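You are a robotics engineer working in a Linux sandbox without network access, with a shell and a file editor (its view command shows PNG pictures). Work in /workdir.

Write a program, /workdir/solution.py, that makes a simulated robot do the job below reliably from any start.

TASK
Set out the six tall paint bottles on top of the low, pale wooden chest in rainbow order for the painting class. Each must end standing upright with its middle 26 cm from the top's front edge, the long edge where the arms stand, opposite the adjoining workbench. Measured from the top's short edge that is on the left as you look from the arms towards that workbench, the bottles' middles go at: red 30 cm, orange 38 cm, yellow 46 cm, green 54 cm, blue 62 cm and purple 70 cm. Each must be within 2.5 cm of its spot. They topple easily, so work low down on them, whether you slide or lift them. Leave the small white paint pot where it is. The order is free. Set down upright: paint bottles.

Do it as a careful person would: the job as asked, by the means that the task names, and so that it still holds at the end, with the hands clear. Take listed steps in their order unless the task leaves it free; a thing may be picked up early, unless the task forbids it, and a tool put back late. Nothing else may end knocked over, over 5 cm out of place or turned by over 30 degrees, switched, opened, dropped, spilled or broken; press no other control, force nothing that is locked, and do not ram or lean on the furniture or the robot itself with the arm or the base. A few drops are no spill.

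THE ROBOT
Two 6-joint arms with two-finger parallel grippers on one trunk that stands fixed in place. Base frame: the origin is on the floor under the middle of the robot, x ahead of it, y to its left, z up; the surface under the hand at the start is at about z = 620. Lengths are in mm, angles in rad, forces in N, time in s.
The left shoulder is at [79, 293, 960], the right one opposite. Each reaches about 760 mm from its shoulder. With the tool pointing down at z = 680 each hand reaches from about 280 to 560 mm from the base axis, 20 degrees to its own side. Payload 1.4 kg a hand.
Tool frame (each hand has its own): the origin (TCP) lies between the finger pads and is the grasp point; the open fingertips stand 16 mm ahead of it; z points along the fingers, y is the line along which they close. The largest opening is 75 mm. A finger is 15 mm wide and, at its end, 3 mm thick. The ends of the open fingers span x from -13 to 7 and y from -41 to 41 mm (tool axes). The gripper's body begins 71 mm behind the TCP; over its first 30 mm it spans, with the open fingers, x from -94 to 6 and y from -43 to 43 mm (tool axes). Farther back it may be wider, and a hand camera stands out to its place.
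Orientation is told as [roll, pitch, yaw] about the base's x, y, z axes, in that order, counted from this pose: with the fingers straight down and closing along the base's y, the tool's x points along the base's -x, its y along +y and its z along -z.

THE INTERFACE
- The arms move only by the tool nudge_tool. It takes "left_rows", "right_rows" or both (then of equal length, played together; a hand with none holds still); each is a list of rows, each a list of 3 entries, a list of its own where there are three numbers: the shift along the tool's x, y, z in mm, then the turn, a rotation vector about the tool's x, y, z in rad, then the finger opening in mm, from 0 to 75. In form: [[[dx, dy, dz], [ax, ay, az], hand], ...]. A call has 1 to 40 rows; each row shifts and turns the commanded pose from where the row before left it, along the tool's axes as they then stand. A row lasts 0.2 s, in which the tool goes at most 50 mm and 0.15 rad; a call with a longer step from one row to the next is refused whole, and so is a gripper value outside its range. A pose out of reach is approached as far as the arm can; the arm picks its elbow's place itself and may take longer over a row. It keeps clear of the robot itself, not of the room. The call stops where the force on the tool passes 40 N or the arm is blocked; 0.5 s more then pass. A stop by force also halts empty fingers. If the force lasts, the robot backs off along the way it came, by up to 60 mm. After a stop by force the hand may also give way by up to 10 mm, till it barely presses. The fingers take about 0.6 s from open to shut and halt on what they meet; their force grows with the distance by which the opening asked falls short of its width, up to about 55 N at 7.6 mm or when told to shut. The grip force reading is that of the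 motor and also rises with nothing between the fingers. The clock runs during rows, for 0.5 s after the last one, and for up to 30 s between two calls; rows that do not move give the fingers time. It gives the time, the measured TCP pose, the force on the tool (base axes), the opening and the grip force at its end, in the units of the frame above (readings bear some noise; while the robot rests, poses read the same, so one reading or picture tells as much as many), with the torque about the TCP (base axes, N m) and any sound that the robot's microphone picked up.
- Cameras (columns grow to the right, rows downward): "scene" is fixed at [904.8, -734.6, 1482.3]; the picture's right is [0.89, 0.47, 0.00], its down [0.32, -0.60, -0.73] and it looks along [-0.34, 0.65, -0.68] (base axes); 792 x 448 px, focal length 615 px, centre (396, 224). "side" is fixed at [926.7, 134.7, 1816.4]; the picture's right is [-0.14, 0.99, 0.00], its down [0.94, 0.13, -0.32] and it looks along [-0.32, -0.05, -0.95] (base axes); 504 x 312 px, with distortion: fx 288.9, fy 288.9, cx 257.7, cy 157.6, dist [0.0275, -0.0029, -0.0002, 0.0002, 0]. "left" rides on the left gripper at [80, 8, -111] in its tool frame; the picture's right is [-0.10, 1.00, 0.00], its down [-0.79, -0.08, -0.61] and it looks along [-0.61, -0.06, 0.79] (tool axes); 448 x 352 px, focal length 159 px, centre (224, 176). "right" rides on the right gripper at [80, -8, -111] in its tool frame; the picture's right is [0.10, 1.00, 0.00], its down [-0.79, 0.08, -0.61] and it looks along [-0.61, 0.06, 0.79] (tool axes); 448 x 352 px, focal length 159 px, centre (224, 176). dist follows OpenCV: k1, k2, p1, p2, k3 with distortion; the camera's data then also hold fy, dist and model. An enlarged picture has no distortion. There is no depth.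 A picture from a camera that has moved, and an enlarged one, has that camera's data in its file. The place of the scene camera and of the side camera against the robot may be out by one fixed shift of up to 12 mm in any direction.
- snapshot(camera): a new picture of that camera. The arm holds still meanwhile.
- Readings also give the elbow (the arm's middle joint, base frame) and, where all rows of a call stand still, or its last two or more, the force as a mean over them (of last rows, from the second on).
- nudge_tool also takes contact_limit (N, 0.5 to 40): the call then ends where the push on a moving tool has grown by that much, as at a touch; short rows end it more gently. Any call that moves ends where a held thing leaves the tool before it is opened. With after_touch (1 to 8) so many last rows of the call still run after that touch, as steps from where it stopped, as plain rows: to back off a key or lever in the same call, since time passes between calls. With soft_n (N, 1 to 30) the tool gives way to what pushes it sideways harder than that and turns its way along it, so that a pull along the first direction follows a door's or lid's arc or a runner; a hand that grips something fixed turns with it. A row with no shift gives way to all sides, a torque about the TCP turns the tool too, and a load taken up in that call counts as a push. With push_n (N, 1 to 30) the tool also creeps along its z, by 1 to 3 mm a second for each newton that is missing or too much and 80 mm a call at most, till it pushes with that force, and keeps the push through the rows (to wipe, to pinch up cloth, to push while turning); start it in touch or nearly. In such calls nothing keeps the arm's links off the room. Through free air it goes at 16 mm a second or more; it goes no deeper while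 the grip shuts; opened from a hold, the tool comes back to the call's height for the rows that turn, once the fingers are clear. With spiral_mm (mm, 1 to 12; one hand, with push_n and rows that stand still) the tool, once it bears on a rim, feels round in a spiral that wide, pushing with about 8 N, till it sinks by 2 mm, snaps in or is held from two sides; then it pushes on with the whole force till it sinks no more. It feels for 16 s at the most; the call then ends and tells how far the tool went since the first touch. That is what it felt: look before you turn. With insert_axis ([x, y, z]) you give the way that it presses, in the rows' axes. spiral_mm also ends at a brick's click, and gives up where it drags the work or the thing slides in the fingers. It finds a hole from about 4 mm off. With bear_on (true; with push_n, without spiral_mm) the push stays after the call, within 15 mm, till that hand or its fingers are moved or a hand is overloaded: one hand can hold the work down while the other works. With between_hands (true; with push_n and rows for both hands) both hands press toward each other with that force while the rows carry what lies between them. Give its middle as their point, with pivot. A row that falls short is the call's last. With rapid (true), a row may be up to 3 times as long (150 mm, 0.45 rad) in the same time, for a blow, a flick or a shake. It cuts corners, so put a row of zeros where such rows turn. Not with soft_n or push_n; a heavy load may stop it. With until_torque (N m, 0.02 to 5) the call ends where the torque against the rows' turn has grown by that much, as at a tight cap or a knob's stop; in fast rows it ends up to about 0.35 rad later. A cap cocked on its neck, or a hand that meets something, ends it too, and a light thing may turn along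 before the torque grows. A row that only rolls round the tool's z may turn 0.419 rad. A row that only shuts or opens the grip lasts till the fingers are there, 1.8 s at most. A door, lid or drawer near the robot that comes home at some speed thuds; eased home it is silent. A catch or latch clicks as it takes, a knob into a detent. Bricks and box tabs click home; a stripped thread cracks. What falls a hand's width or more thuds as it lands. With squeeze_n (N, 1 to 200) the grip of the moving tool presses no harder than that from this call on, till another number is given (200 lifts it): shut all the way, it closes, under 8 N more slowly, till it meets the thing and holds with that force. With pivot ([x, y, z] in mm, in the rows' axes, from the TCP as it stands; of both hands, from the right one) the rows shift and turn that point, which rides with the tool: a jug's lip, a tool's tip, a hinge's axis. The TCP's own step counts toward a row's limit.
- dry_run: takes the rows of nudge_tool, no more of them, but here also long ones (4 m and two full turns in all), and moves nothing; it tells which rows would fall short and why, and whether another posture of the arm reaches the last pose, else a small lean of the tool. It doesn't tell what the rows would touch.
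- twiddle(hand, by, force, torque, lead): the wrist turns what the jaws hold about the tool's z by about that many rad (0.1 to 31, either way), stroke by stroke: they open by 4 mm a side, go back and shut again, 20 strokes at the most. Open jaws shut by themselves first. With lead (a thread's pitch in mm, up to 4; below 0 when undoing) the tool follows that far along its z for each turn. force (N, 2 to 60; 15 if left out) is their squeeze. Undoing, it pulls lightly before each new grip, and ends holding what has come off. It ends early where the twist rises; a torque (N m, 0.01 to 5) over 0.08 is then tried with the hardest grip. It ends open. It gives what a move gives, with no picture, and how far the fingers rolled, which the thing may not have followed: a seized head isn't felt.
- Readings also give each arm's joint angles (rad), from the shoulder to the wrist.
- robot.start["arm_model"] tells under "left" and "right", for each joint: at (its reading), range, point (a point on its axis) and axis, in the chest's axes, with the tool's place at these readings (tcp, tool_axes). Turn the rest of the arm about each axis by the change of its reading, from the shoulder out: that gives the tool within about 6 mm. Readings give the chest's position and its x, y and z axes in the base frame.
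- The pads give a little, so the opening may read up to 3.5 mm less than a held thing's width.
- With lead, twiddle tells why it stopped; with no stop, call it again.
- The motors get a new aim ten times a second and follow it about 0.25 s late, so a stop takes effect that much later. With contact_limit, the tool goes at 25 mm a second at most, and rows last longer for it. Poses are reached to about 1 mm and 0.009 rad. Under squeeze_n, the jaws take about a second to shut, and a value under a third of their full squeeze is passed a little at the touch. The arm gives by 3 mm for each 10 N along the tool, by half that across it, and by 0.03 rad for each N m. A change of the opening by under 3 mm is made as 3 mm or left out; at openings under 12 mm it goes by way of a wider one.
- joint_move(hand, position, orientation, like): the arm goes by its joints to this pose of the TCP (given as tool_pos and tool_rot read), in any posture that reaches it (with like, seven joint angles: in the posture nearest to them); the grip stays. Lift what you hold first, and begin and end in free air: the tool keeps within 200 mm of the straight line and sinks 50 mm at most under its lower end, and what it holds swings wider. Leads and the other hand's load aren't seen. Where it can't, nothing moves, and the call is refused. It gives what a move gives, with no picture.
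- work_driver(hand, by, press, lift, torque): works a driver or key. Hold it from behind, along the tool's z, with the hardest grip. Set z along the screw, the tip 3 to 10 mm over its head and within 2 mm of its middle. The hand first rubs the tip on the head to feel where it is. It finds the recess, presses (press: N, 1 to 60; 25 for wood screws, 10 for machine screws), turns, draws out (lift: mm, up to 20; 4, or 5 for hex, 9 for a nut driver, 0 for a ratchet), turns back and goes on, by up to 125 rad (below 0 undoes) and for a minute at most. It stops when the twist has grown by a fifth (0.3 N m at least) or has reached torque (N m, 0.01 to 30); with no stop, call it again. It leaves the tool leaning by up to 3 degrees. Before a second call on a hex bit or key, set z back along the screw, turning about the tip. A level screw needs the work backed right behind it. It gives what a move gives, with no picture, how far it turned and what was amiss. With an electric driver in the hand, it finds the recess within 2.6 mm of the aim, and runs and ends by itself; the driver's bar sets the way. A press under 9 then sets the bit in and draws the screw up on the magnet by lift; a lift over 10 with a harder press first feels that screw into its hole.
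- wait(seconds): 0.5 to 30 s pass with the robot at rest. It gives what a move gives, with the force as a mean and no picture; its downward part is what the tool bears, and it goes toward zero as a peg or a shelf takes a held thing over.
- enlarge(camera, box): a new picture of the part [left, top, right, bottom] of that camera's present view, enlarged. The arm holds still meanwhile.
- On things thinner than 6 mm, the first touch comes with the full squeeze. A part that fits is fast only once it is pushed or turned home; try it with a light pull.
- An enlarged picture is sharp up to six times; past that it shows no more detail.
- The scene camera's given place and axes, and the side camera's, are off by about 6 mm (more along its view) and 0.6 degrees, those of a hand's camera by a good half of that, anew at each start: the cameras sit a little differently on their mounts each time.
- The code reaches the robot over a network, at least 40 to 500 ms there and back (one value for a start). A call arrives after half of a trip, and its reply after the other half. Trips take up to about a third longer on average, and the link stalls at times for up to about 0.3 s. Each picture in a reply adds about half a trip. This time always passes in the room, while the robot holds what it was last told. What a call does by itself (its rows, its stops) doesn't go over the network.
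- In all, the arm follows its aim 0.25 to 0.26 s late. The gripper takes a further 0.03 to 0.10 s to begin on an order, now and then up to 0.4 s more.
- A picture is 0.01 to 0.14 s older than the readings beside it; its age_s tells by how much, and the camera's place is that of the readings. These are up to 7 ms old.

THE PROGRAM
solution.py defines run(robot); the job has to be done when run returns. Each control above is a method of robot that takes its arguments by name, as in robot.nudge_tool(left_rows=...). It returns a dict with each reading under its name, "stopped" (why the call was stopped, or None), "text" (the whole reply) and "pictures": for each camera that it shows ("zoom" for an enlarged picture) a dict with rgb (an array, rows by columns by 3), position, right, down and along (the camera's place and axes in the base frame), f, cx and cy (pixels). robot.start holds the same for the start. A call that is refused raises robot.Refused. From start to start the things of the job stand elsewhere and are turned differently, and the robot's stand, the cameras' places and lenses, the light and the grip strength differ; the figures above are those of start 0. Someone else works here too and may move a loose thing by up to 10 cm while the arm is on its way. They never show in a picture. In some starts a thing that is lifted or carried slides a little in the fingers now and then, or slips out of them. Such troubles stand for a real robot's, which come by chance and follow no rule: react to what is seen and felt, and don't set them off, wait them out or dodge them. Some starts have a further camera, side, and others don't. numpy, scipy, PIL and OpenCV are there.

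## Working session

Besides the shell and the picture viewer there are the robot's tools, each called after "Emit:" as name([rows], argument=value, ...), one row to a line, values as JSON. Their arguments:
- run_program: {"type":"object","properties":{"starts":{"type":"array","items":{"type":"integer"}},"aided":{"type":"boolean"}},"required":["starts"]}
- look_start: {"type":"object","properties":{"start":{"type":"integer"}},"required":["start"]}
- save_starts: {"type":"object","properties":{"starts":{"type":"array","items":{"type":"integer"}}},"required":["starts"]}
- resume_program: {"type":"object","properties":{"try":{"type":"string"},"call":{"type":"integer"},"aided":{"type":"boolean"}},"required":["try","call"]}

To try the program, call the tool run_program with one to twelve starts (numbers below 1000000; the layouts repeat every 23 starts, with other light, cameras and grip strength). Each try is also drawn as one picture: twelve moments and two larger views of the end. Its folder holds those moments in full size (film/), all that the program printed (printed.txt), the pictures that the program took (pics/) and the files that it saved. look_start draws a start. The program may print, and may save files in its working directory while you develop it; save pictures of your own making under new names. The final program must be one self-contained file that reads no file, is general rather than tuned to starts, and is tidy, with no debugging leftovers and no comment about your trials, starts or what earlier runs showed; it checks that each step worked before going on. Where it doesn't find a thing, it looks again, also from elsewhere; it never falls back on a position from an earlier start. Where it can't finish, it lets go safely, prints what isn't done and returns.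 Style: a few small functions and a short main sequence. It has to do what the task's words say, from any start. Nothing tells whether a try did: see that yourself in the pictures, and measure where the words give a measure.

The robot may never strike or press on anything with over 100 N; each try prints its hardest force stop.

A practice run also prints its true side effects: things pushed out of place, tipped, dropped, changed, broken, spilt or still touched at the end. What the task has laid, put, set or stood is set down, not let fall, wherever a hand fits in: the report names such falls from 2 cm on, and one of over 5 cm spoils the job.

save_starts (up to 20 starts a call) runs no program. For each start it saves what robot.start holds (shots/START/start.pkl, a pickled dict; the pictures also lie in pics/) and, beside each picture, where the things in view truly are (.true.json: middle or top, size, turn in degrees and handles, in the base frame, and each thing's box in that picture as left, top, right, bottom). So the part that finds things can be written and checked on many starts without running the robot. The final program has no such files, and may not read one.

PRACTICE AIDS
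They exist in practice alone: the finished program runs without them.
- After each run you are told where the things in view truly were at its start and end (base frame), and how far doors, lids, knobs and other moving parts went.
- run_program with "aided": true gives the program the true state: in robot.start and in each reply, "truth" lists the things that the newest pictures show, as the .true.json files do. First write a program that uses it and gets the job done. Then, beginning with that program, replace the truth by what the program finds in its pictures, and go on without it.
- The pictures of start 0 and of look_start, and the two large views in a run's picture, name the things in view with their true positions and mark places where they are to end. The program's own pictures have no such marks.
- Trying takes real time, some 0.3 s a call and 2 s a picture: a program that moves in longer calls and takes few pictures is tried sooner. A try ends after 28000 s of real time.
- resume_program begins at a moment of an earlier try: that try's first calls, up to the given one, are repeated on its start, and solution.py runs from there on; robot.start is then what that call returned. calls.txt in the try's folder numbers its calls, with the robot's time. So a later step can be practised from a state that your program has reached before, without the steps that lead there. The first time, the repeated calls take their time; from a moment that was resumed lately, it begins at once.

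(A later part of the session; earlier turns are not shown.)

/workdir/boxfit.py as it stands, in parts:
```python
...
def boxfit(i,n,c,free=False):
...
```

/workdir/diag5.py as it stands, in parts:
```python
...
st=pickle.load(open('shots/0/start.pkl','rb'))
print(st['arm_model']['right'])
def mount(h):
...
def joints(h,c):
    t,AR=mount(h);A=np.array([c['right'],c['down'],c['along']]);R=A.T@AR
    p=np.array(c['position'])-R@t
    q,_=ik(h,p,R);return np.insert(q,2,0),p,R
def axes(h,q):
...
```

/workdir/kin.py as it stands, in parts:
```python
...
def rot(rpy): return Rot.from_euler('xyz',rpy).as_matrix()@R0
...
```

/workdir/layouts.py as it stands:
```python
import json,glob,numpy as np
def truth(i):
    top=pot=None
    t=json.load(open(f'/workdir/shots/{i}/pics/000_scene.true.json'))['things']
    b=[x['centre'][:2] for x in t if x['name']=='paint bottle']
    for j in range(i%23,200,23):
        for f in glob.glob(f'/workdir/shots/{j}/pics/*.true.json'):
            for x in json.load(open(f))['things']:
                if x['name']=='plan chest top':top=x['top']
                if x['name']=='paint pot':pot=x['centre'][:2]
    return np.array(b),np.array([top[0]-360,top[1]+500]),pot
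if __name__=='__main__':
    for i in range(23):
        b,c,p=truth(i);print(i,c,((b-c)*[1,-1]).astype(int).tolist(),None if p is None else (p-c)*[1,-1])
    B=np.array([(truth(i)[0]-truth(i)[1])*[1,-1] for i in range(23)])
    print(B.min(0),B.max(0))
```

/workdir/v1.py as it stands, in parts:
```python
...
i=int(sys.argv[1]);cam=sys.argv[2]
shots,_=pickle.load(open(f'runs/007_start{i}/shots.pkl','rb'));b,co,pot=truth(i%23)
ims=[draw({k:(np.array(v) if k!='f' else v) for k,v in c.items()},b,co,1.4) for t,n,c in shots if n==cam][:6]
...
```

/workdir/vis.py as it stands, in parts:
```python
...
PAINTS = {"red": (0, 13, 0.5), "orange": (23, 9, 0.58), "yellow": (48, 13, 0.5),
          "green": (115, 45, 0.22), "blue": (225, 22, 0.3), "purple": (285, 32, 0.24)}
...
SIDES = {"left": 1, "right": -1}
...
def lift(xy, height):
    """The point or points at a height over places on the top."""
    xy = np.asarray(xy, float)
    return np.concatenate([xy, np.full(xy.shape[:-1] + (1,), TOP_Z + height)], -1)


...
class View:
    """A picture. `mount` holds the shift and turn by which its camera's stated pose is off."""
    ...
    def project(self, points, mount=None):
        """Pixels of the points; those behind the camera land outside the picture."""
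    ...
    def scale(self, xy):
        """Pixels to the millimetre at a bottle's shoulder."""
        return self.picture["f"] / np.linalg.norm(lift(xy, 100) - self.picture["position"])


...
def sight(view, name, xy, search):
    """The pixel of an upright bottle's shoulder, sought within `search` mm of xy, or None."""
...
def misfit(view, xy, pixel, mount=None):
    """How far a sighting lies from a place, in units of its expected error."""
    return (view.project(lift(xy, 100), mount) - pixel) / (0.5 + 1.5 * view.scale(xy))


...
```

View /workdir/m0.png

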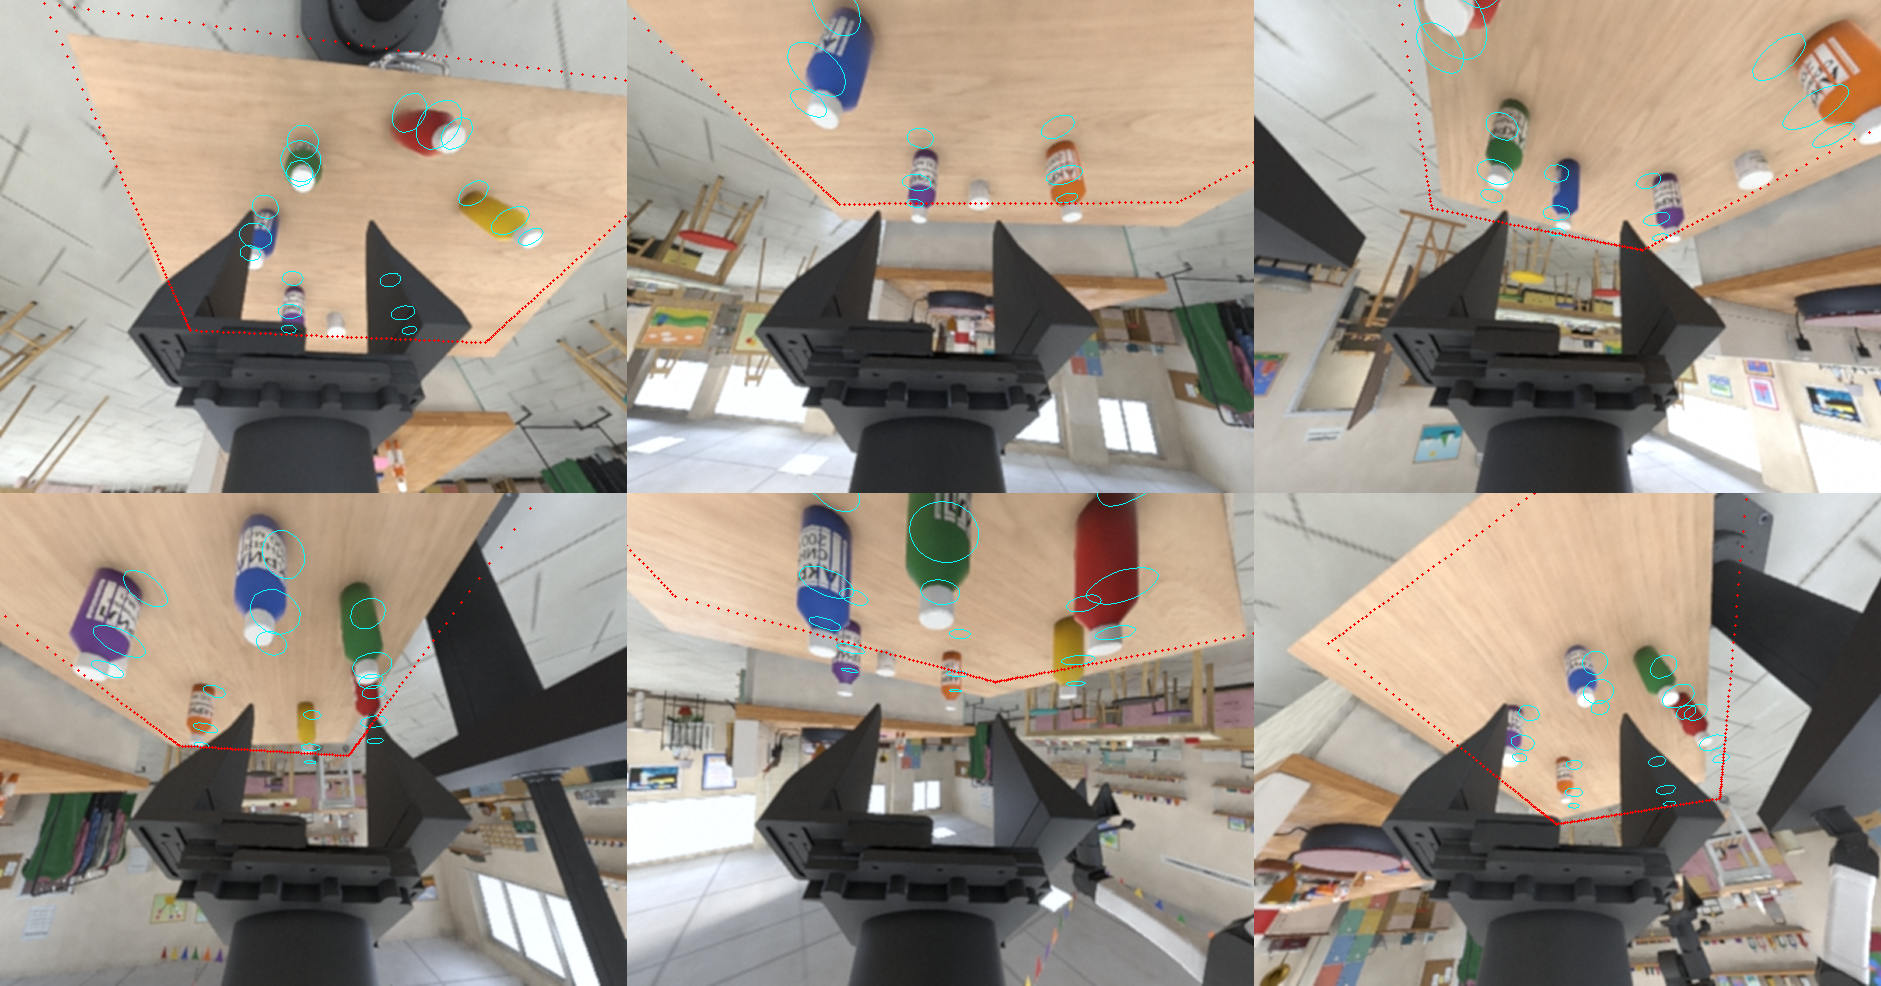

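```bash
cd /workdir && cat > v2.py <<'E'
from vis import *
import pickle,sys
from kin import rot
from boxfit import boxfit
rows=[]
for i in [13,1,21,0]:
    st=pickle.load(open(f'shots/{i}/start.pkl','rb'));ims=[]
    for cam in ('scene','side'):
        c=st['pictures'][cam];e=boxfit(i,cam,c)[0];v=View(cam,c,e[:6]*1)
        for h in SIDES:
            P=np.array(st[h+'_tool_pos']);R=rot(st[h+'_tool_rot'])
            pts=P+np.array([[6,39,16],[6,-39,16],[80,8*SIDES[h],-111],[-44,0,-166],[-94,43,-60],[-94,-43,-60]])@R.T
            u=v.project(pts);m=v.project(P+R@[0,0,-50]);w=60 if cam=='scene' else 45;S=230/w
            M=np.float32([[S,0,230-S*m[0]],[0,S,230-S*m[1]]])
            im=cv2.warpAffine(c['rgb'],M,(460,460),flags=cv2.INTER_CUBIC);im=(255*(im/255)**.6).astype('u1')
            for q in u:cv2.circle(im,(M@[*q,1]).astype(int),3,(255,0,0),-1)
            ims.append(im)
    rows.append(np.hstack(ims))
cv2.imwrite('m0.png',np.vstack(rows)[:,:,::-1])
E
python3 v2.py
```

```text
(no output)
```

View /workdir/m0.png

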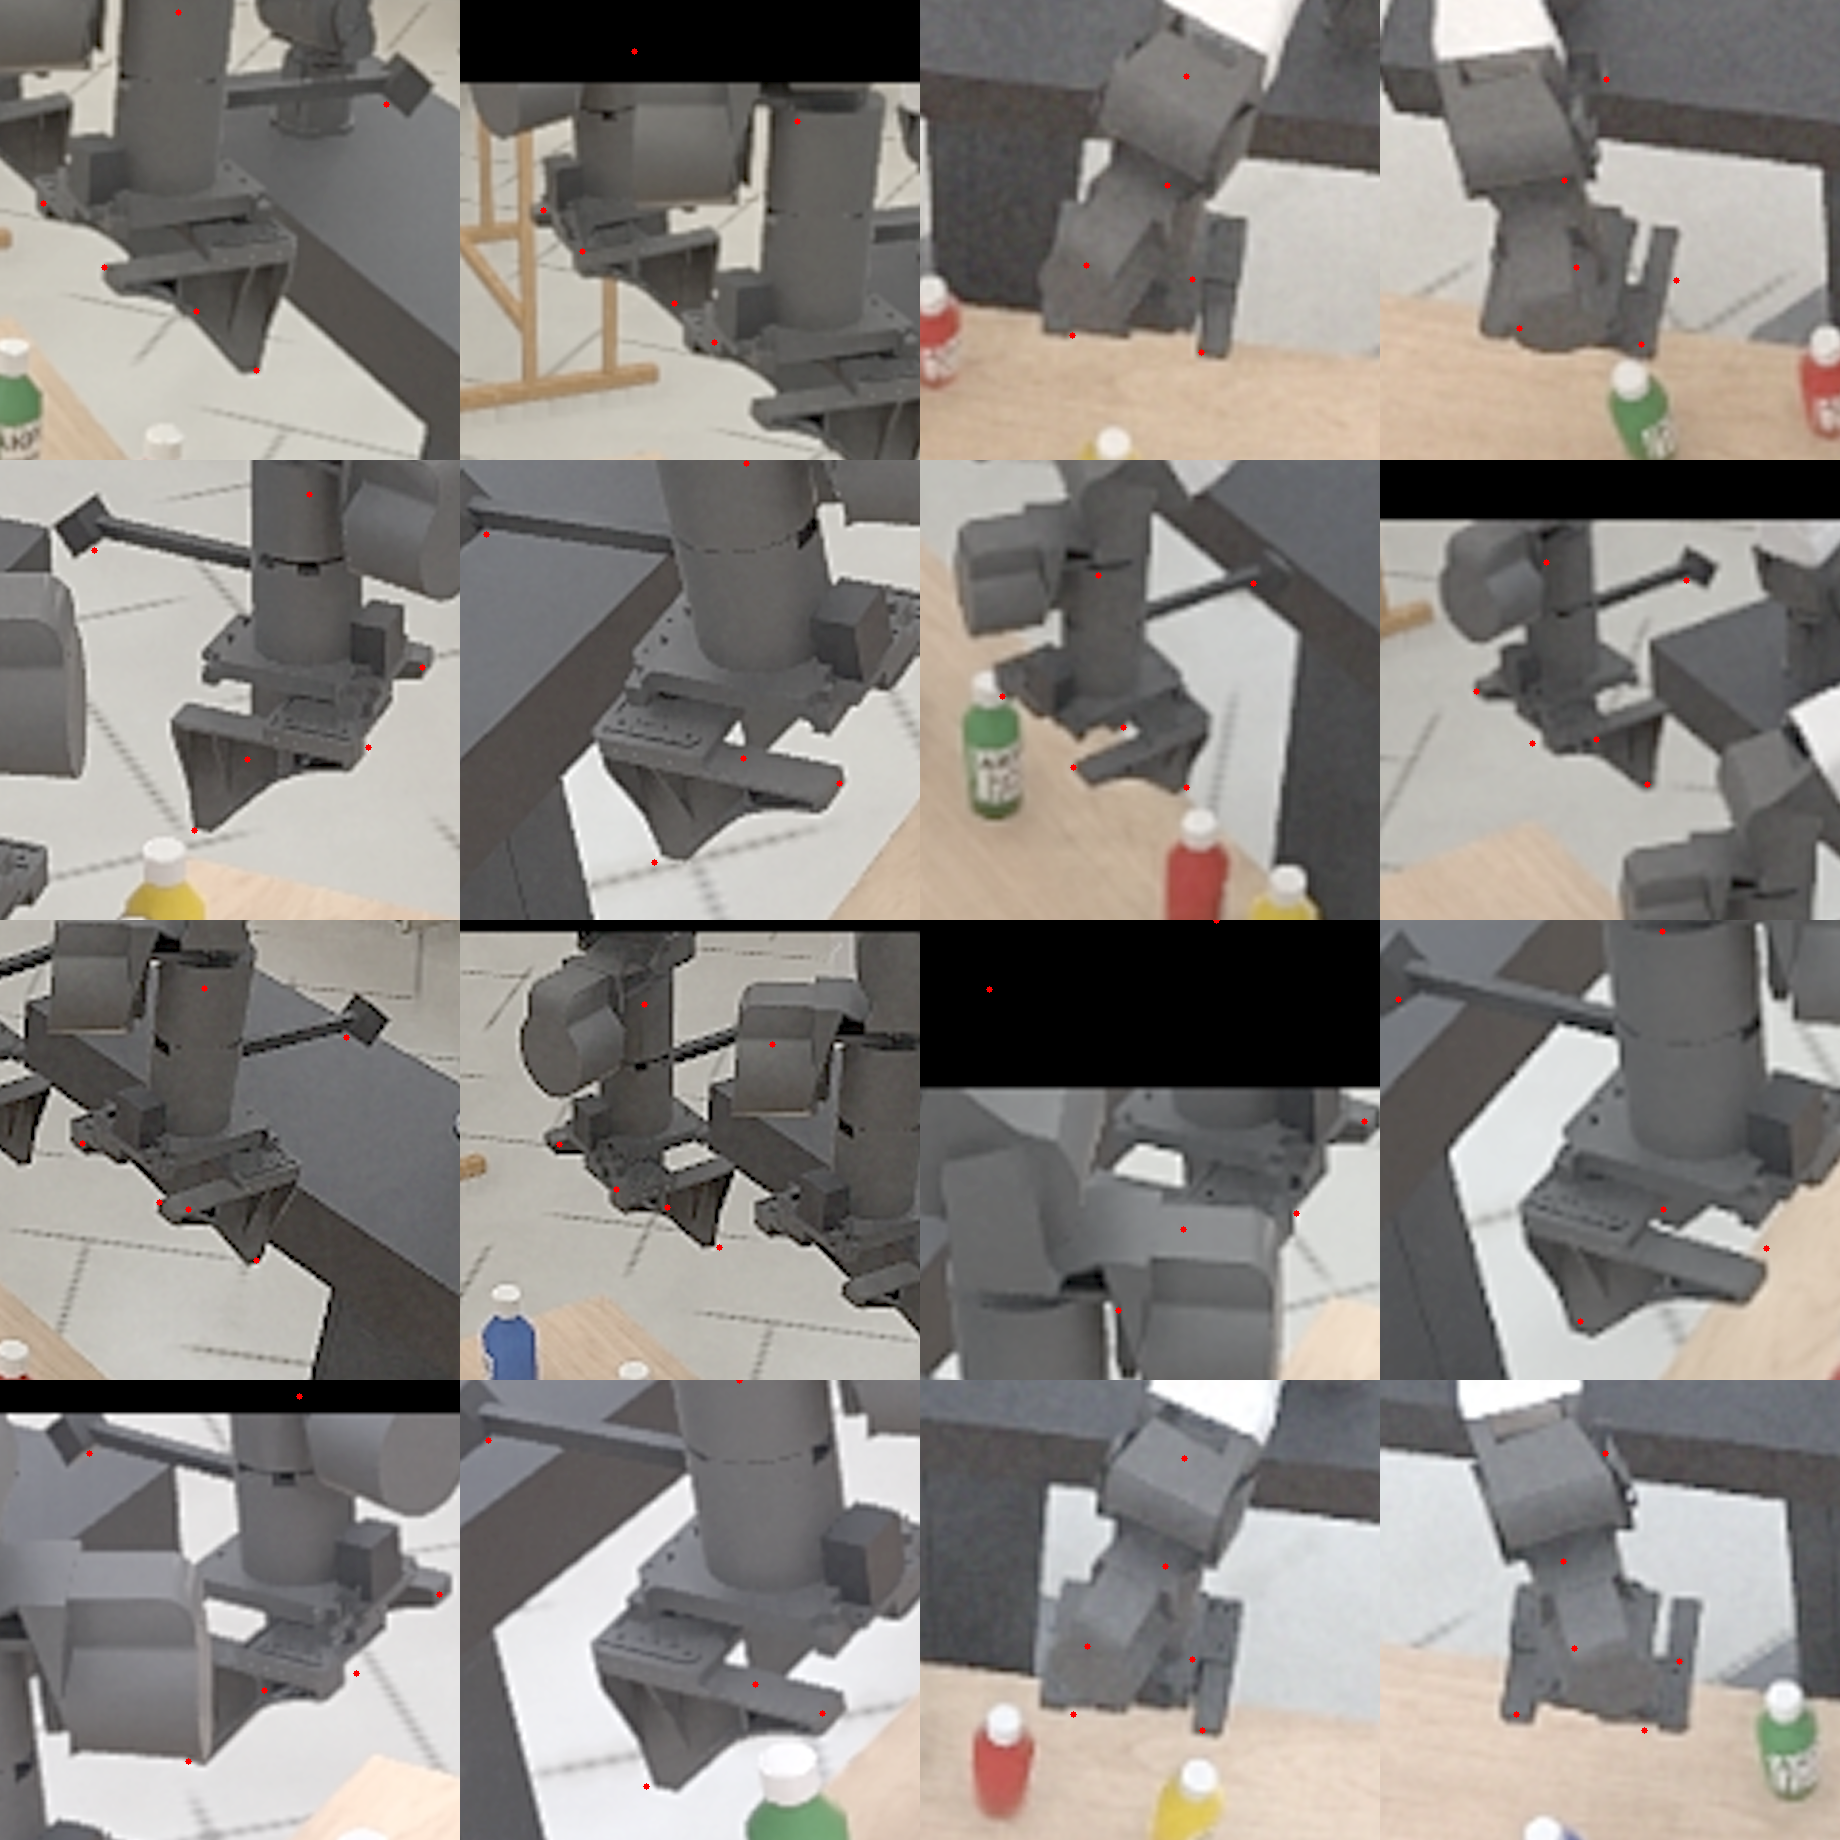

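```bash
cd /workdir && cat > diag6.py <<'E'
from boxfit import *
from kin import rot
import inspect,vis0
print(inspect.getsource(vis0.proj))
D=[]
for i in range(40):
    s=pickle.load(open(f'shots/{i}/start.pkl','rb'))
    for h in ('left','right'):
        c=s['pictures'][h];e,m,k=boxfit(i,h,c)
        A=np.array([c['right'],c['down'],c['along']]);R=rot(s[h+'_tool_rot'])
        t=e[:3]@A;w=e[3:6]@A
        tcp=t+np.cross(w,np.array(s[h+'_tool_pos'])-c['position'])
        D.append(np.r_[t,np.degrees(w),tcp,m,k])
        if i<14:print(i,h,D[-1])
D=np.array(D);D=D[D[:,-1]>=5];print(len(D),D.mean(0),D.std(0));print(np.corrcoef(D[:,:9].T))
E
python3 diag6.py; python3 -c "
import pickle
S=pickle.load(open('/workdir/runs/005_start0/shots.pkl','rb'))
print(S[1][2])
"; cat shots/13/pics/000_right.true.json
```

```text
def proj(c,P,e=np.zeros(8)):
    A=np.array([c['right'],c['down'],c['along']])
    d=((P-c['position'])@A.T-e[:3])@Rot.from_rotvec(e[3:6]).as_matrix()
    n=d[...,:2]/np.maximum(d[...,2:],1);r2=(n**2).sum(-1,keepdims=True)
    k=c.get('dist',[0,0])
    return n*(1+(k[0]+e[7])*r2+k[1]*r2**2)*c['f']*(1+e[6])+[c['cx']-.5,c['cy']-.5],d[...,2]

0 left [ 3.    5.03 -8.5   0.58 -1.87 -3.33  6.26  1.5  -5.94  0.17  5.  ]
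0 right [-0.43 -5.6   5.12 -1.36 -0.31  4.93 -0.69 -1.28  5.32  0.41  6.  ]
1 left [-0.5   6.43 -1.44 -0.67 -1.04 -2.21  1.28  2.02  0.09  0.32  6.  ]
1 right [-4.65  0.06 -0.93  2.49 -2.07  1.02 -0.85  6.28  2.38  0.36  6.  ]
2 left [ 0.88  3.45 -1.26  2.62  2.64 -0.6  -4.27  7.63 -5.33  0.23  6.  ]
2 right [ 5.49 -6.07  9.83 -0.14  1.86  3.44  1.36 -1.48  7.19  0.14  5.  ]
3 left [ 2.68 -2.12 -1.03  3.91  0.63 -2.79  1.17  1.51 -2.33  0.39  7.  ]
3 right [ 3.36 -2.64 -8.14 -0.71 -1.57  1.3   6.15 -2.18 -6.05  0.39  6.  ]
4 left [ 2.62  5.62  5.25  0.02  2.84 -1.89 -3.09  2.99  1.25  0.13  5.  ]
4 right [-0.37  0.77  2.81  1.57  0.39 -2.07 -0.74  0.86  2.54  0.28  6.  ]
5 left [-0.32 -2.88 -7.4  -0.76 -1.95 -0.91  3.37 -5.61 -4.6   0.18  6.  ]
5 right [-7.06  4.05 -0.12  1.07 -1.2  -0.4  -4.71  5.53  1.76  0.35  5.  ]
6 left [ 6.3  -1.94 -0.81  1.58  1.33  1.41  3.9   3.08 -2.87  0.3   6.  ]
6 right [-4.82 -2.83  5.81 -0.65  0.23  2.62 -5.74 -0.36  5.36  0.41  6.  ]
7 left [-3.46 -1.33  2.15 -0.32  0.35  3.58 -3.74  3.08  1.68  0.24  6.  ]
7 right [ 2.68 -2.94  6.41  1.62  1.14 -0.52  0.61 -0.59  5.08  0.3   6.  ]
8 left [-3.26  2.28 -4.86 -1.24 -0.91  0.11 -1.47  0.03 -3.46  0.13  6.  ]
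8 right [-6.7   5.15  4.07  0.49 -0.91  2.06 -5.32  8.98  5.43  0.2   5.  ]
9 left [-3.31  4.37  6.83 -0.49  0.9   1.16 -4.9   5.06  5.63  0.41  5.  ]
9 right [ 3.98 -0.44 10.01 -3.43  1.51  2.24  0.72 -3.8   7.28  0.24  6.  ]
10 left [11.92  5.36  5.26  1.16  3.39 -0.21  5.34  7.3   0.35  0.19  6.  ]
10 right [-4.97  1.73 10.5  -0.84 -0.39  0.42 -4.31  0.7  10.89  0.2   5.  ]
11 left [-1.4  -3.93 -5.34  0.64 -2.21  0.96  2.99 -1.37 -2.33  0.24  6.  ]
11 right [-4.59  0.53  3.54  1.1  -1.62 -1.03 -1.3   1.19  5.98  0.39  6.  ]
12 left [ 4.38  9.09  4.71  0.16  3.2  -1.78 -2.02  6.89  0.17  0.21  6.  ]
12 right [-13.01   5.3   -0.05   0.43  -2.78  -0.68  -7.6    5.17   3.9    0.4    6.  ]
13 left [-0.26  5.48  3.41  1.27  0.82 -1.24 -1.99  6.17  2.11  0.34  6.  ]
13 right [14.96 -6.88 11.97  0.53  5.26 -0.58  5.07 -6.7   4.6   0.33  5.  ]
78 [-0.15  0.83  2.46  0.28  0.1   0.11 -0.39  1.52  2.27  0.29  5.74] [5.62 4.57 5.88 1.45 2.1  1.85 3.39 4.4  4.58 0.14 0.56]
[[ 1.   -0.22  0.3  -0.07  0.8   0.05  0.7  -0.25 -0.14]
 [-0.22  1.   -0.13  0.09 -0.1  -0.53 -0.24  0.78 -0.09]
 [ 0.3  -0.13  1.   -0.05  0.64  0.23 -0.26 -0.03  0.86]
 [-0.07  0.09 -0.05  1.   -0.01 -0.4  -0.08  0.49 -0.05]
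 [ 0.8  -0.1   0.64 -0.01  1.    0.06  0.12 -0.08  0.15]
 [ 0.05 -0.53  0.23 -0.4   0.06  1.   -0.01 -0.21  0.25]
 [ 0.7  -0.24 -0.26 -0.08  0.12 -0.01  1.   -0.31 -0.41]
 [-0.25  0.78 -0.03  0.49 -0.08 -0.21 -0.31  1.    0.02]
 [-0.14 -0.09  0.86 -0.05  0.15  0.25 -0.41  0.02  1.  ]]
[{'name': 'paint bottle', 'centre': [363.0, 83.0, 691.0], 'size': [52.0, 52.0, 142.0], 'yaw': -101.0, 'tilt': 0, 'foot_top_z': [620.0, 762.0]}, {'name': 'plan chest top', 'top': [600.0, 40.0, 620.0], 'size': [988.0, 708.0], 'yaw': -90.0}, {'name': 'paint bottle', 'centre': [670.0, 234.0, 691.0], 'size': [52.0, 52.0, 142.0], 'yaw': -79.0, 'tilt': 0, 'foot_top_z': [620.0, 762.0]}, {'name': 'paint bottle', 'centre': [390.0, 242.0, 691.0], 'size': [52.0, 52.0, 142.0], 'yaw': -165.0, 'tilt': 0, 'foot_top_z': [620.0, 762.0]}, {'name': 'paint bottle', 'centre': [324.0, -25.0, 691.0], 'size': [52.0, 52.0, 142.0], 'yaw': 161.0, 'tilt': 0, 'foot_top_z': [620.0, 762.0]}, {'name': 'paint bottle', 'centre': [471.0, -192.0, 691.0], 'size': [52.0, 52.0, 142.0], 'yaw': -146.0, 'tilt': 0, 'foot_top_z': [620.0, 762.0]}, {'name': 'paint bottle', 'centre': [592.0, -20.0, 691.0], 'size': [52.0, 52.0, 142.0], 'yaw': -151.0, 'tilt': 0, 'foot_top_z': [620.0, 762.0]}]
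{"time_s": 0.0, "things": [{"name": "paint bottle", "centre": [310.0, -28.0, 691.0], "size": [52.0, 52.0, 142.0], "yaw": 170.0, "tilt": 0, "foot_top_z": [620.0, 762.0], "box": [278, 77, 333, 112]}, {"name": "plan chest top", "top": [600.0, -10.0, 620.0], "size": [988.0, 708.0], "yaw": -90.0}, {"name": "paint bottle", "centre": [677.0, 58.0, 691.0], "size": [52.0, 52.0, 142.0], "yaw": -13.0, "tilt": 0, "foot_top_z": [620.0, 762.0]}, {"name": "paint bottle", "centre": [428.0, 144.0, 691.0], "size": [52.0, 52.0, 142.0], "yaw": 171.0, "tilt": 0, "foot_top_z": [620.0, 762.0], "box": [328, 136, 387, 177]}, {"name": "paint bottle", "centre": [367.0, -189.0, 691.0], "size": [52.0, 52.0, 142.0], "yaw": -152.0, "tilt": 0, "foot_top_z": [620.0, 762.0], "box": [203, 100, 231, 137]}, {"name": "paint bottle", "centre": [493.0, -255.0, 691.0], "size": [52.0, 52.0, 142.0], "yaw": -26.0, "tilt": 0, "foot_top_z": [620.0, 762.0], "box": [178, 149, 200, 192]}, {"name": "paint bottle", "centre": [692.0, -193.0, 691.0], "size": [52.0, 52.0, 142.0], "yaw": -106.0, "tilt": 0, "foot_top_z": [620.0, 762.0], "box": [201, 204, 218, 232]}, {"name": "top plan chest drawer", "centre": [531.0, -10.0, 532.0], "handles": [[212.0, -10.0, 545.0]], "moves": "slides", "axis": [-1.0, 0.0, 0.0], "now": 0.0, "shut_open": [0.0, 613.0], "box": [269, 37, 322, 54]}]}
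```

```bash
cd /workdir && cat > diag7.py <<'E'
from vis import *
import pickle,sys
from layouts import truth
from scipy.optimize import least_squares
np.set_printoptions(precision=1,suppress=True,linewidth=190)
def edgepts(co):
    out=[]
    for a,e,n in [((0,0),(0,-1000),(1,0)),((0,0),(720,0),(0,-1)),((0,-1000),(720,-1000),(0,1)),((720,0),(720,-1000),(-1,0))]:
        for p in np.linspace(a,e,40)[1:-1]:out.append((lift(co+p,0),np.r_[n,0.],np.r_[np.subtract(e,a)/np.hypot(*np.subtract(e,a)),0]))
    return out
def find_edges(v,co,search):
    out=[]
    for P,n,t in edgepts(co):
        u=v.project(P)
        if not(3<u[0]<444 and 3<u[1]<348):continue
        d=v.project(P+t)-u;N=np.array([d[1],-d[0]])/np.hypot(*d)
        if N@(v.project(P+n)-u)<0:N=-N
        s=np.arange(-search-4,search+4.01,.25)
        pr=cv2.remap(v.wood,(u+s[:,None]*N)[None].astype('f4'),None,cv2.INTER_LINEAR,borderValue=np.nan)[0]
        if np.isnan(pr).any():continue
        g=ndimage.gaussian_filter1d(pr,3,order=1);k=16+g[16:-16].argmax()
        if pr[k+10:k+16].mean()>.75 and pr[k-16:k-10].mean()<.5:out.append((P,u+s[k]*N,N))
    return out
OUT={}
for i in [0,1,2,3,5,8,10,13,14,16,21,22]:
    shots,_=pickle.load(open(f'runs/007_start{i}/shots.pkl','rb'));b,co,pot=truth(i%23);b=b.astype(float)
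    for cam in SIDES:
        for tag,n,c in shots:
            if n!=cam or tag=='end': continue
            m=np.zeros(6);v=View(n,c,m);E=[]
            for k,(search,soft,es) in enumerate(((100,6,0),(50,2,0),(20,1,10),(15,1,5),(10,1,3),(10,1,3))):
                S=[(p,sight(v,n,p,search)) for n,p in zip(PAINTS,b)];S=[s for s in S if s[1] is not None]
                if es:E=find_edges(v,co,es)
                f=lambda e:np.concatenate([misfit(v,p,px,e) for p,px in S]+[[(v.project(P,e)-px)@N/1.0 for P,px,N in E]]+[e/[15,15,15,.08,.08,.08]])
                r=least_squares(f,m,loss='cauchy',f_scale=soft,x_scale=[1,1,1,.01,.01,.01]);m[:]=r.x
            S=[s for s in S if np.linalg.norm(misfit(v,*s))<2];E=[(P,px,N) for P,px,N in E if abs((v.project(P)-px)@N)<1.5]
            OUT[i,cam,tag]=dict(c={k:x for k,x in c.items() if k!='rgb'},m=m.copy(),S=[(lift(p,100),px,v.scale(p)) for p,px in S],E=E)
            A=np.array([c['right'],c['down'],c['along']]);t=m[:3]@A;w=m[3:]@A
            s=SIDES[cam];tcp=np.array([[-.1*s,1,0],[-.79,-.08*s,-.61],[-.61,-.06*s,.79]])@[-80,-8*s,111]@A
            if i in(0,13,1,21):print(i,cam,tag,len(S),len(E),'rot',np.degrees(w),'cam',t,'tcp',t+np.cross(w,tcp))
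pickle.dump(OUT,open('obs2.pkl','wb'))
E
python3 diag7.py
```

```text
0 left start 5 58 rot [ 0.2 -1.8 -3.3] cam [ 2.4  8.9 -9.8] tcp [ 5.4  4.7 -7.4]
0 left 0 2 69 rot [ 1.9 -1.3 -2.5] cam [ 0.3  9.5 -2.5] tcp [1.9 5.3 0.8]
0 left 3 5 44 rot [ 0.4 -3.2 -3. ] cam [ 3.6 -8.3 -0.5] tcp [ 0.3 -7.5 -1.8]
0 left 4 5 44 rot [ 2.2 -3.  -1.6] cam [ 9.9  1.4 -1.7] tcp [ 7.7 -1.8  1.6]
0 left 5 5 68 rot [ 0.5 -1.9 -3.4] cam [ 7.1 -3.1 -6.2] tcp [ 5.  -4.8 -5.6]
0 right start 5 75 rot [-1.  -0.6  4.9] cam [-2.3 -9.7  1.1] tcp [-1.8 -4.7  1.8]
0 right 0 3 68 rot [-3.7  0.2  3.6] cam [-7.  -6.9  0.5] tcp [-6.3 -1.8  1. ]
0 right 1 2 66 rot [-1.6  1.4  4.5] cam [-14.7   4.8  -1.9] tcp [-7.2  7.2  0. ]
0 right 3 4 47 rot [-1.1 -2.5  4.4] cam [11.1 -2.7  4.3] tcp [ 4.  -4.4  1.5]
0 right 4 4 40 rot [-4.1 -2.2  1.5] cam [ 1.2 -6.9 -0.2] tcp [-1.  -3.6 -1.1]
0 right 5 4 52 rot [-1.4 -0.8  4.9] cam [7.5 1.3 3. ] tcp [1.3 2.8 1.6]
1 left start 6 57 rot [-0.4 -1.3 -2.1] cam [-2.   5.7 -4.2] tcp [ 0.2  1.9 -2.4]
1 left 0 2 68 rot [ 0.8 -0.7 -1.8] cam [-4.1  4.  -1.5] tcp [-3.1  0.6  0.2]
1 left 1 3 58 rot [-0.3  0.3 -1.5] cam [-6.1 -2.9 -2.4] tcp [-3.4 -4.6 -3.2]
1 left 3 6 37 rot [-0.3 -2.8 -1.8] cam [ 2.   0.4 -0.4] tcp [ 0.9  0.4 -0.1]
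1 left 4 3 52 rot [ 1.4 -2.2 -1.1] cam [2.7 2.1 0.1] tcp [ 1.1 -0.2  2.7]
1 left 5 4 65 rot [ 0.1 -2.  -2.5] cam [ 3.2 -2.4 -2.4] tcp [ 2.6 -4.2 -1. ]
1 right start 4 89 rot [ 2.8 -2.   1.1] cam [-3.6 -4.2 -3.5] tcp [ 0.1  2.9 -0.3]
1 right 0 2 69 rot [ 1.6 -1.3  2.5] cam [-5.4 -5.8  0.9] tcp [-3.8  1.   3.4]
1 right 1 2 63 rot [2.9 0.6 0.2] cam [-3.9  6.8  2.4] tcp [-4.2  9.9 -4. ]
1 right 3 3 43 rot [ 1.9 -4.3  0.7] cam [ 0.4 -7.   2.9] tcp [ 3.  -5.2  6.5]
1 right 4 5 42 rot [ 0.2 -3.7  2.4] cam [-0.9 -1.2 -0.9] tcp [-4.2  3.6  6.6]
1 right 5 4 82 rot [ 1.6 -4.1  1.5] cam [-4.1 -3.4 -4.6] tcp [0.2 0.3 1. ]
13 left start 5 85 rot [ 1.   1.  -1.2] cam [0.4 8.8 1.5] tcp [-1.6  9.1 -0. ]
13 left 0 2 65 rot [ 1.8  1.2 -0.8] cam [-5.   7.3 -0.9] tcp [-5.8  7.  -3.2]
13 left 1 2 62 rot [ 1.   0.8 -1. ] cam [-4.6 -0.  -2.6] tcp [-3.5  0.1 -1.4]
13 left 3 6 41 rot [ 0.9  0.2 -1.1] cam [3.9 2.  0.7] tcp [ 1.4  3.1 -1.3]
13 left 4 5 44 rot [ 1.8  0.7 -0.1] cam [-0.8  8.4 -2.5] tcp [-0.9  8.1 -6.3]
13 left 5 4 66 rot [ 0.9  1.1 -1.2] cam [ 4.6 -1.3  2.7] tcp [ 1.  -0.8  0.5]
13 right start 5 80 rot [ 0.5  4.9 -0.6] cam [13.3 -6.8  8.7] tcp [ 3.9 -6.7  1.7]
13 right 0 3 63 rot [-0.8  5.2  0.6] cam [ 5.7 -9.6  2.8] tcp [ 1.9 -8.8 -8.6]
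13 right 1 3 55 rot [-2.2  4.1 -0.5] cam [ 11.2 -11.7  -1.8] tcp [  5.9 -14.5  -1.1]
13 right 3 6 48 rot [ 2.3  4.7 -0.4] cam [ 0.3 -1.4 -3. ] tcp [-3.4  0.9  2.7]
13 right 4 6 51 rot [0.2 5.1 1. ] cam [ 4.2 -4.6 -7.8] tcp [  3.   -2.6 -17.8]
13 right 5 4 74 rot [ 3.3  4.7 -0.2] cam [ 4.2  3.8 -4.1] tcp [-3.3  8.9 -2.6]
21 left start 4 84 rot [-0.2  0.6 -1.6] cam [ 6.6  9.1 -3.6] tcp [ 5.2  6.6 -4.5]
21 left 0 2 61 rot [ 0.8  0.9 -1.9] cam [ 3.8  9.9 -2.5] tcp [ 3.6  6.4 -4.2]
21 left 1 2 60 rot [ 0.6  1.3 -1. ] cam [-3.6  6.5 -5.4] tcp [-2.9  6.2 -5.4]
21 left 3 4 32 rot [-1.4 -0.8 -1.2] cam [ 2.3 -0.5 -3.6] tcp [ 0.5 -1.8 -0.6]
21 left 4 6 30 rot [ 1.1 -0.6 -1.2] cam [ 7.3  0.4 -3.6] tcp [ 5.7 -2.1 -4. ]
21 left 5 2 67 rot [-1.6  0.1 -1.7] cam [ 9.3 -2.5 -6.4] tcp [ 6.5 -6.5 -3.9]
21 right start 5 75 rot [-2.7  2.4 -0.8] cam [ 6.1 -3.  -4.8] tcp [ 1.5 -9.3 -8.6]
21 right 0 2 62 rot [-2.6  2.3 -1.3] cam [ 4.4 -6.6 -8.5] tcp [  2.3 -11.6 -13.1]
21 right 1 3 63 rot [-3.5  1.4 -0.7] cam [ 10.8  -6.9 -12.4] tcp [  8.  -11.1  -6.8]
21 right 3 4 53 rot [-1.   3.3 -0.5] cam [-0.9 -0.2 -6.2] tcp [-3.1 -1.2 -8. ]
21 right 4 5 40 rot [-1.3  3.2 -1.5] cam [  6.8   0.9 -12.5] tcp [  8.8  -2.1 -20.5]
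21 right 5 5 95 rot [-0.5  3.  -0.6] cam [ 0.8  7.5 -7.3] tcp [ -3.    6.1 -10.5]
```

```bash
cd /workdir && cat > diag8.py <<'E'
import re
src=open('diag5.py').read().split('def proj')[0].replace("print(st['arm_model']['right'])","");exec(src)
O=pickle.load(open('obs2.pkl','rb'))
def pose(c,e,ax):
    A=np.array([c['right'],c['down'],c['along']]);p0=np.array(c['position'])
    M=A.T@Rotation.from_rotvec(e[3:6]).as_matrix();pos=p0+e[:3]@A
    for d,(p,a) in list(zip(e[6:12],ax))[::-1]:
        Ri=Rotation.from_rotvec(d*a).as_matrix();pos=p+Ri@(pos-p);M=Ri@M
    Rb=Rotation.from_rotvec(e[17:20]).as_matrix()
    return ax[0][0]+Rb@(pos-ax[0][0])+e[14:17],Rb@M
def proj(c,P,e,ax):
    pos,M=pose(c,e,ax)
    l=(P-pos)@M;r=l[:,:2]/l[:,2:]
    return r*(1+e[13]*(r*r).sum(1,keepdims=True))*c['f']*(1+e[12])+[c['cx']-.5,c['cy']-.5]
Z=1e-6
RES=[]
for i,cam in sorted({k[:2] for k in O}):
    V=[o for k,o in O.items() if k[:2]==(i,cam)]
    for o in V:
        o['ax']=axes(cam,joints(cam,o['c'])[0])
        o['EP']=[np.array(x) for x in zip(*o['E'])];o['SP']=[np.array(x) for x in zip(*o['S'])]
    def res(e):
        out=[]
        for o in V:
            if o['S']:P,px,s=o['SP'];out.append(((proj(o['c'],P,e,o['ax'])-px)/(.5+1.5*s[:,None])).ravel())
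            P,px,N=o['EP'];out.append(((proj(o['c'],P,e,o['ax'])-px)*N).sum(1))
        return np.concatenate(out)
    out=[];es=[]
    for sp in ([8]*3+[.06]*3+[Z]*14,[3]*3+[.006]*3+[.05]*6+[Z]*8,[3]*3+[.006]*3+[.05]*6+[.02,.02]+[Z]*6,[3]*3+[.006]*3+[.05]*6+[Z,Z]+[10]*3+[.02]*3):
        f=lambda e:np.r_[res(e),e/sp]
        e=np.zeros(20)
        for soft in (10,1):r=least_squares(f,e,loss='soft_l1',f_scale=soft,x_scale=sp);e=r.x
        out.append(np.sqrt(np.mean(r.fun[:-20]**2)));es.append(e)
    e=es[1];RES.append(e)
    print(i,cam,'rms',[round(float(x),2) for x in out],'cam',e[:3],np.degrees(e[3:6]),'dq',np.degrees(e[6:12]),'| lens',es[2][12:14]*100,'| base',es[3][14:17],np.degrees(es[3][17:]))
R=np.array(RES);print(np.degrees(R[:,6:12].std(0)),R[:,:3].mean(0),R[:,:3].std(0));np.set_printoptions(precision=2);print(np.corrcoef(R[:,6:12].T));np.save('dq.npy',R)
E
python3 diag8.py
```

```text
0 left rms [1.65, 0.6, 0.58, 0.49] cam [0.8 0.1 7.9] [-0.5  0.2  0.2] dq [ 0.2 -0.6  1.  -1.3  0.4 -3.3] | lens [-0.5  0.3] | base [ -9.2  -2.2 -12.3] [-0.1 -0.6 -0. ]
0 right rms [1.82, 0.7, 0.66, 0.58] cam [-0.3  4.4 -7.6] [-0.  -0.2 -0.2] dq [ 0.4  0.6  0.6 -1.1  0.9 -4.8] | lens [-0.9  0.5] | base [-1.7  5.3 -2.6] [ 0.2 -0.7  0. ]
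1 left rms [2.33, 0.66, 0.65, 0.58] cam [-0.7  1.9 -2.1] [-0.2  0.2  0.3] dq [-0.  -0.2  1.1 -1.8 -0.4 -2.4] | lens [-0.1  0.5] | base [-5.5  0.3 -5.3] [-0.1 -1.1  0. ]
1 right rms [8.04, 0.82, 0.76, 0.52] cam [ 2.5  0.4 -3.6] [-0.2 -0.3 -0.5] dq [-0.6 -1.1  1.7 -2.9 -2.6 -1.8] | lens [0.7 0.9] | base [-10.6   0.1  -5.3] [-0.2 -0.9 -0.1]
2 left rms [8.57, 1.96, 1.63, 0.51] cam [-7.5  6.2 -3.2] [0.1 0.3 0.4] dq [ 0.2  2.8 -1.   2.1  0.5 -0.3] | lens [-4.5 -0.8] | base [19.1 -5.  -5.5] [-0.4 -1.5  0. ]
2 right rms [4.89, 1.21, 1.09, 0.54] cam [ 3.8 13.8 -6.6] [-0.6 -0.1 -0.2] dq [-0.3  1.9  0.7 -0.  -0.2 -3.7] | lens [-2.8  0.7] | base [  8.2   0.9 -11.9] [ 0.2 -1.5 -0. ]
3 left rms [7.4, 1.08, 1.01, 0.48] cam [-0.3  5.7  3. ] [0.  0.1 0.1] dq [ 0.9  1.4 -0.2  0.7  3.2 -2.2] | lens [-2.   0.2] | base [  0.8  -8.6 -18.6] [ 0.3 -0.5 -0.1]
3 right rms [2.51, 0.83, 0.77, 0.63] cam [1.6 4.  3.5] [-0.5 -0.4 -0.4] dq [ 0.6 -0.   0.9 -1.3  1.1 -1. ] | lens [-1.5 -0. ] | base [-0.5  3.4 -3.9] [ 0.8 -1.3  0.1]
5 left rms [5.35, 1.1, 1.02, 0.57] cam [ 0.2 -0.9  8.7] [0.2 0.4 0.3] dq [ 0.2 -1.6  1.5 -2.3 -0.2 -1.1] | lens [1.8 0.5] | base [-12.9  -1.9  -4. ] [-0.4 -1.1  0. ]
5 right rms [2.81, 0.63, 0.61, 0.52] cam [ 3.4 -1.3 -6.5] [-0.3  0.2  0. ] dq [-0.2 -0.3  1.2 -1.9 -0.8 -0.1] | lens [-0.9  0.2] | base [-6.1 -1.  -4.5] [-0.1 -1.6 -0. ]
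8 left rms [3.03, 0.66, 0.66, 0.48] cam [ 2.4 -3.2  2.4] [-0.1 -0.  -0.1] dq [-0.4  0.   0.4 -0.8 -1.6 -0.8] | lens [-0.1  0.5] | base [ -9.3  -1.5 -17.9] [0.3 0.  0.1]
8 right rms [1.89, 0.67, 0.62, 0.57] cam [ 9.2  4.1 -7. ] [ 0.   0.1 -0.1] dq [ 0.1 -0.1  1.3 -1.9 -0.4 -2.4] | lens [-1.3  0. ] | base [-2.4  2.3 -5.6] [ 0.3 -1.1  0. ]
10 left rms [6.96, 1.42, 1.23, 0.43] cam [12.4 13.6  8.2] [ 0.4 -0.1 -0.1] dq [-0.7  1.8 -0.6  2.5  0.1 -1.1] | lens [-3.4  0.4] | base [  9.1  -5.2 -17. ] [-0.1 -0.9  0. ]
10 right rms [1.07, 0.8, 0.74, 0.52] cam [ 4.8  4.1 -9.5] [-0.2 -0.2 -0.3] dq [ 0.  -0.2  1.  -1.   0.4 -0.6] | lens [-1.6 -0.3] | base [-0.1  1.4 -3.7] [ 0.6 -1.8  0. ]
13 left rms [2.9, 0.85, 0.72, 0.51] cam [ 2.   5.4 -3.1] [0.4 0.2 0.1] dq [ 0.2  0.3  1.1 -0.4  0.7 -1.2] | lens [-2.4 -0.3] | base [ 4.6 -4.2 -4.5] [-0.4 -0.8 -0. ]
13 right rms [9.97, 2.13, 1.97, 0.56] cam [-1.   8.3  3.3] [-0.4  0.3  0.2] dq [-1.   3.1 -2.5  4.3 -1.6 -0.7] | lens [-3.7  0.6] | base [ 22.2   1.  -14. ] [ 0.6 -0.8 -0.1]
14 left rms [3.8, 0.7, 0.7, 0.43] cam [-0.7 -2.9 -4. ] [-0.4 -0.   0. ] dq [ 0.8 -0.8  0.7 -1.9  1.7 -1.6] | lens [-0.1 -0.1] | base [-15.2   0.4 -16.3] [ 0.  -0.7 -0.1]
14 right rms [1.67, 0.73, 0.65, 0.49] cam [ 7.1  4.5 -8.4] [-0.3 -0.2 -0.4] dq [ 0.5  0.3  0.4 -0.7  0.8 -0.6] | lens [-1.8 -0.3] | base [-0.1  4.2 -4.4] [ 0.7 -1.4  0. ]
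16 left rms [2.73, 0.62, 0.62, 0.5] cam [-0.9 -0.6 -0.5] [-0.4  0.2  0.2] dq [-0.1 -1.1  1.8 -2.  -0.3  0.7] | lens [-0.2 -0.1] | base [-6.1 -0.2 -2.9] [-0.2 -1.1  0. ]
16 right rms [4.51, 1.29, 1.14, 0.44] cam [ 0.1 10.3 -5.2] [-0.2  0.1  0.1] dq [-0.6  0.8  1.2  0.3 -0.8  1.5] | lens [-3.   0.3] | base [11.  -0.6 -7.9] [ 0.4 -1.1 -0. ]
21 left rms [2.79, 1.01, 0.89, 0.52] cam [-2.   4.8  4.7] [-0.5  0.3  0.4] dq [-0.1  0.7 -0.   0.1 -0.9 -1.6] | lens [-2.7 -0.4] | base [ 3.  -4.5 -7.2] [-0.8 -1.8  0.1]
21 right rms [7.7, 1.48, 1.24, 0.56] cam [ 1.8 11.7  0.7] [-0.2 -0.4 -0.4] dq [ 0.   1.7  2.  -0.5  1.4  0.6] | lens [-4.2 -0.5] | base [14.5  3.2 -8. ] [-0.  -0.8  0. ]
22 left rms [2.44, 0.72, 0.71, 0.5] cam [ 0.1  1.3 -3.1] [0.2 0.1 0.1] dq [ 0.3  0.2 -0.5 -0.5  0.6 -0. ] | lens [-0.4  0.5] | base [-5.3 -4.2 -2.8] [-0.5 -0.5 -0. ]
22 right rms [3.37, 1.09, 0.91, 0.64] cam [3.5 3.4 0.6] [-0.3  0.1 -0. ] dq [ 0.2  1.3 -1.   1.   1.1 -0.7] | lens [-3.   0.7] | base [  7.3   4.  -10.4] [ 0.5 -0.7  0. ]
[0.5 1.2 1.  1.6 1.2 1.4] [ 1.8  4.1 -1.1] [3.9 4.7 5.3]
[[ 1.   -0.25  0.13 -0.33  0.82 -0.23]
 [-0.25  1.   -0.7   0.9   0.16  0.06]
 [ 0.13 -0.7   1.   -0.85 -0.07 -0.  ]
 [-0.33  0.9  -0.85  1.    0.07  0.17]
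 [ 0.82  0.16 -0.07  0.07  1.   -0.11]
 [-0.23  0.06 -0.    0.17 -0.11  1.  ]]
```

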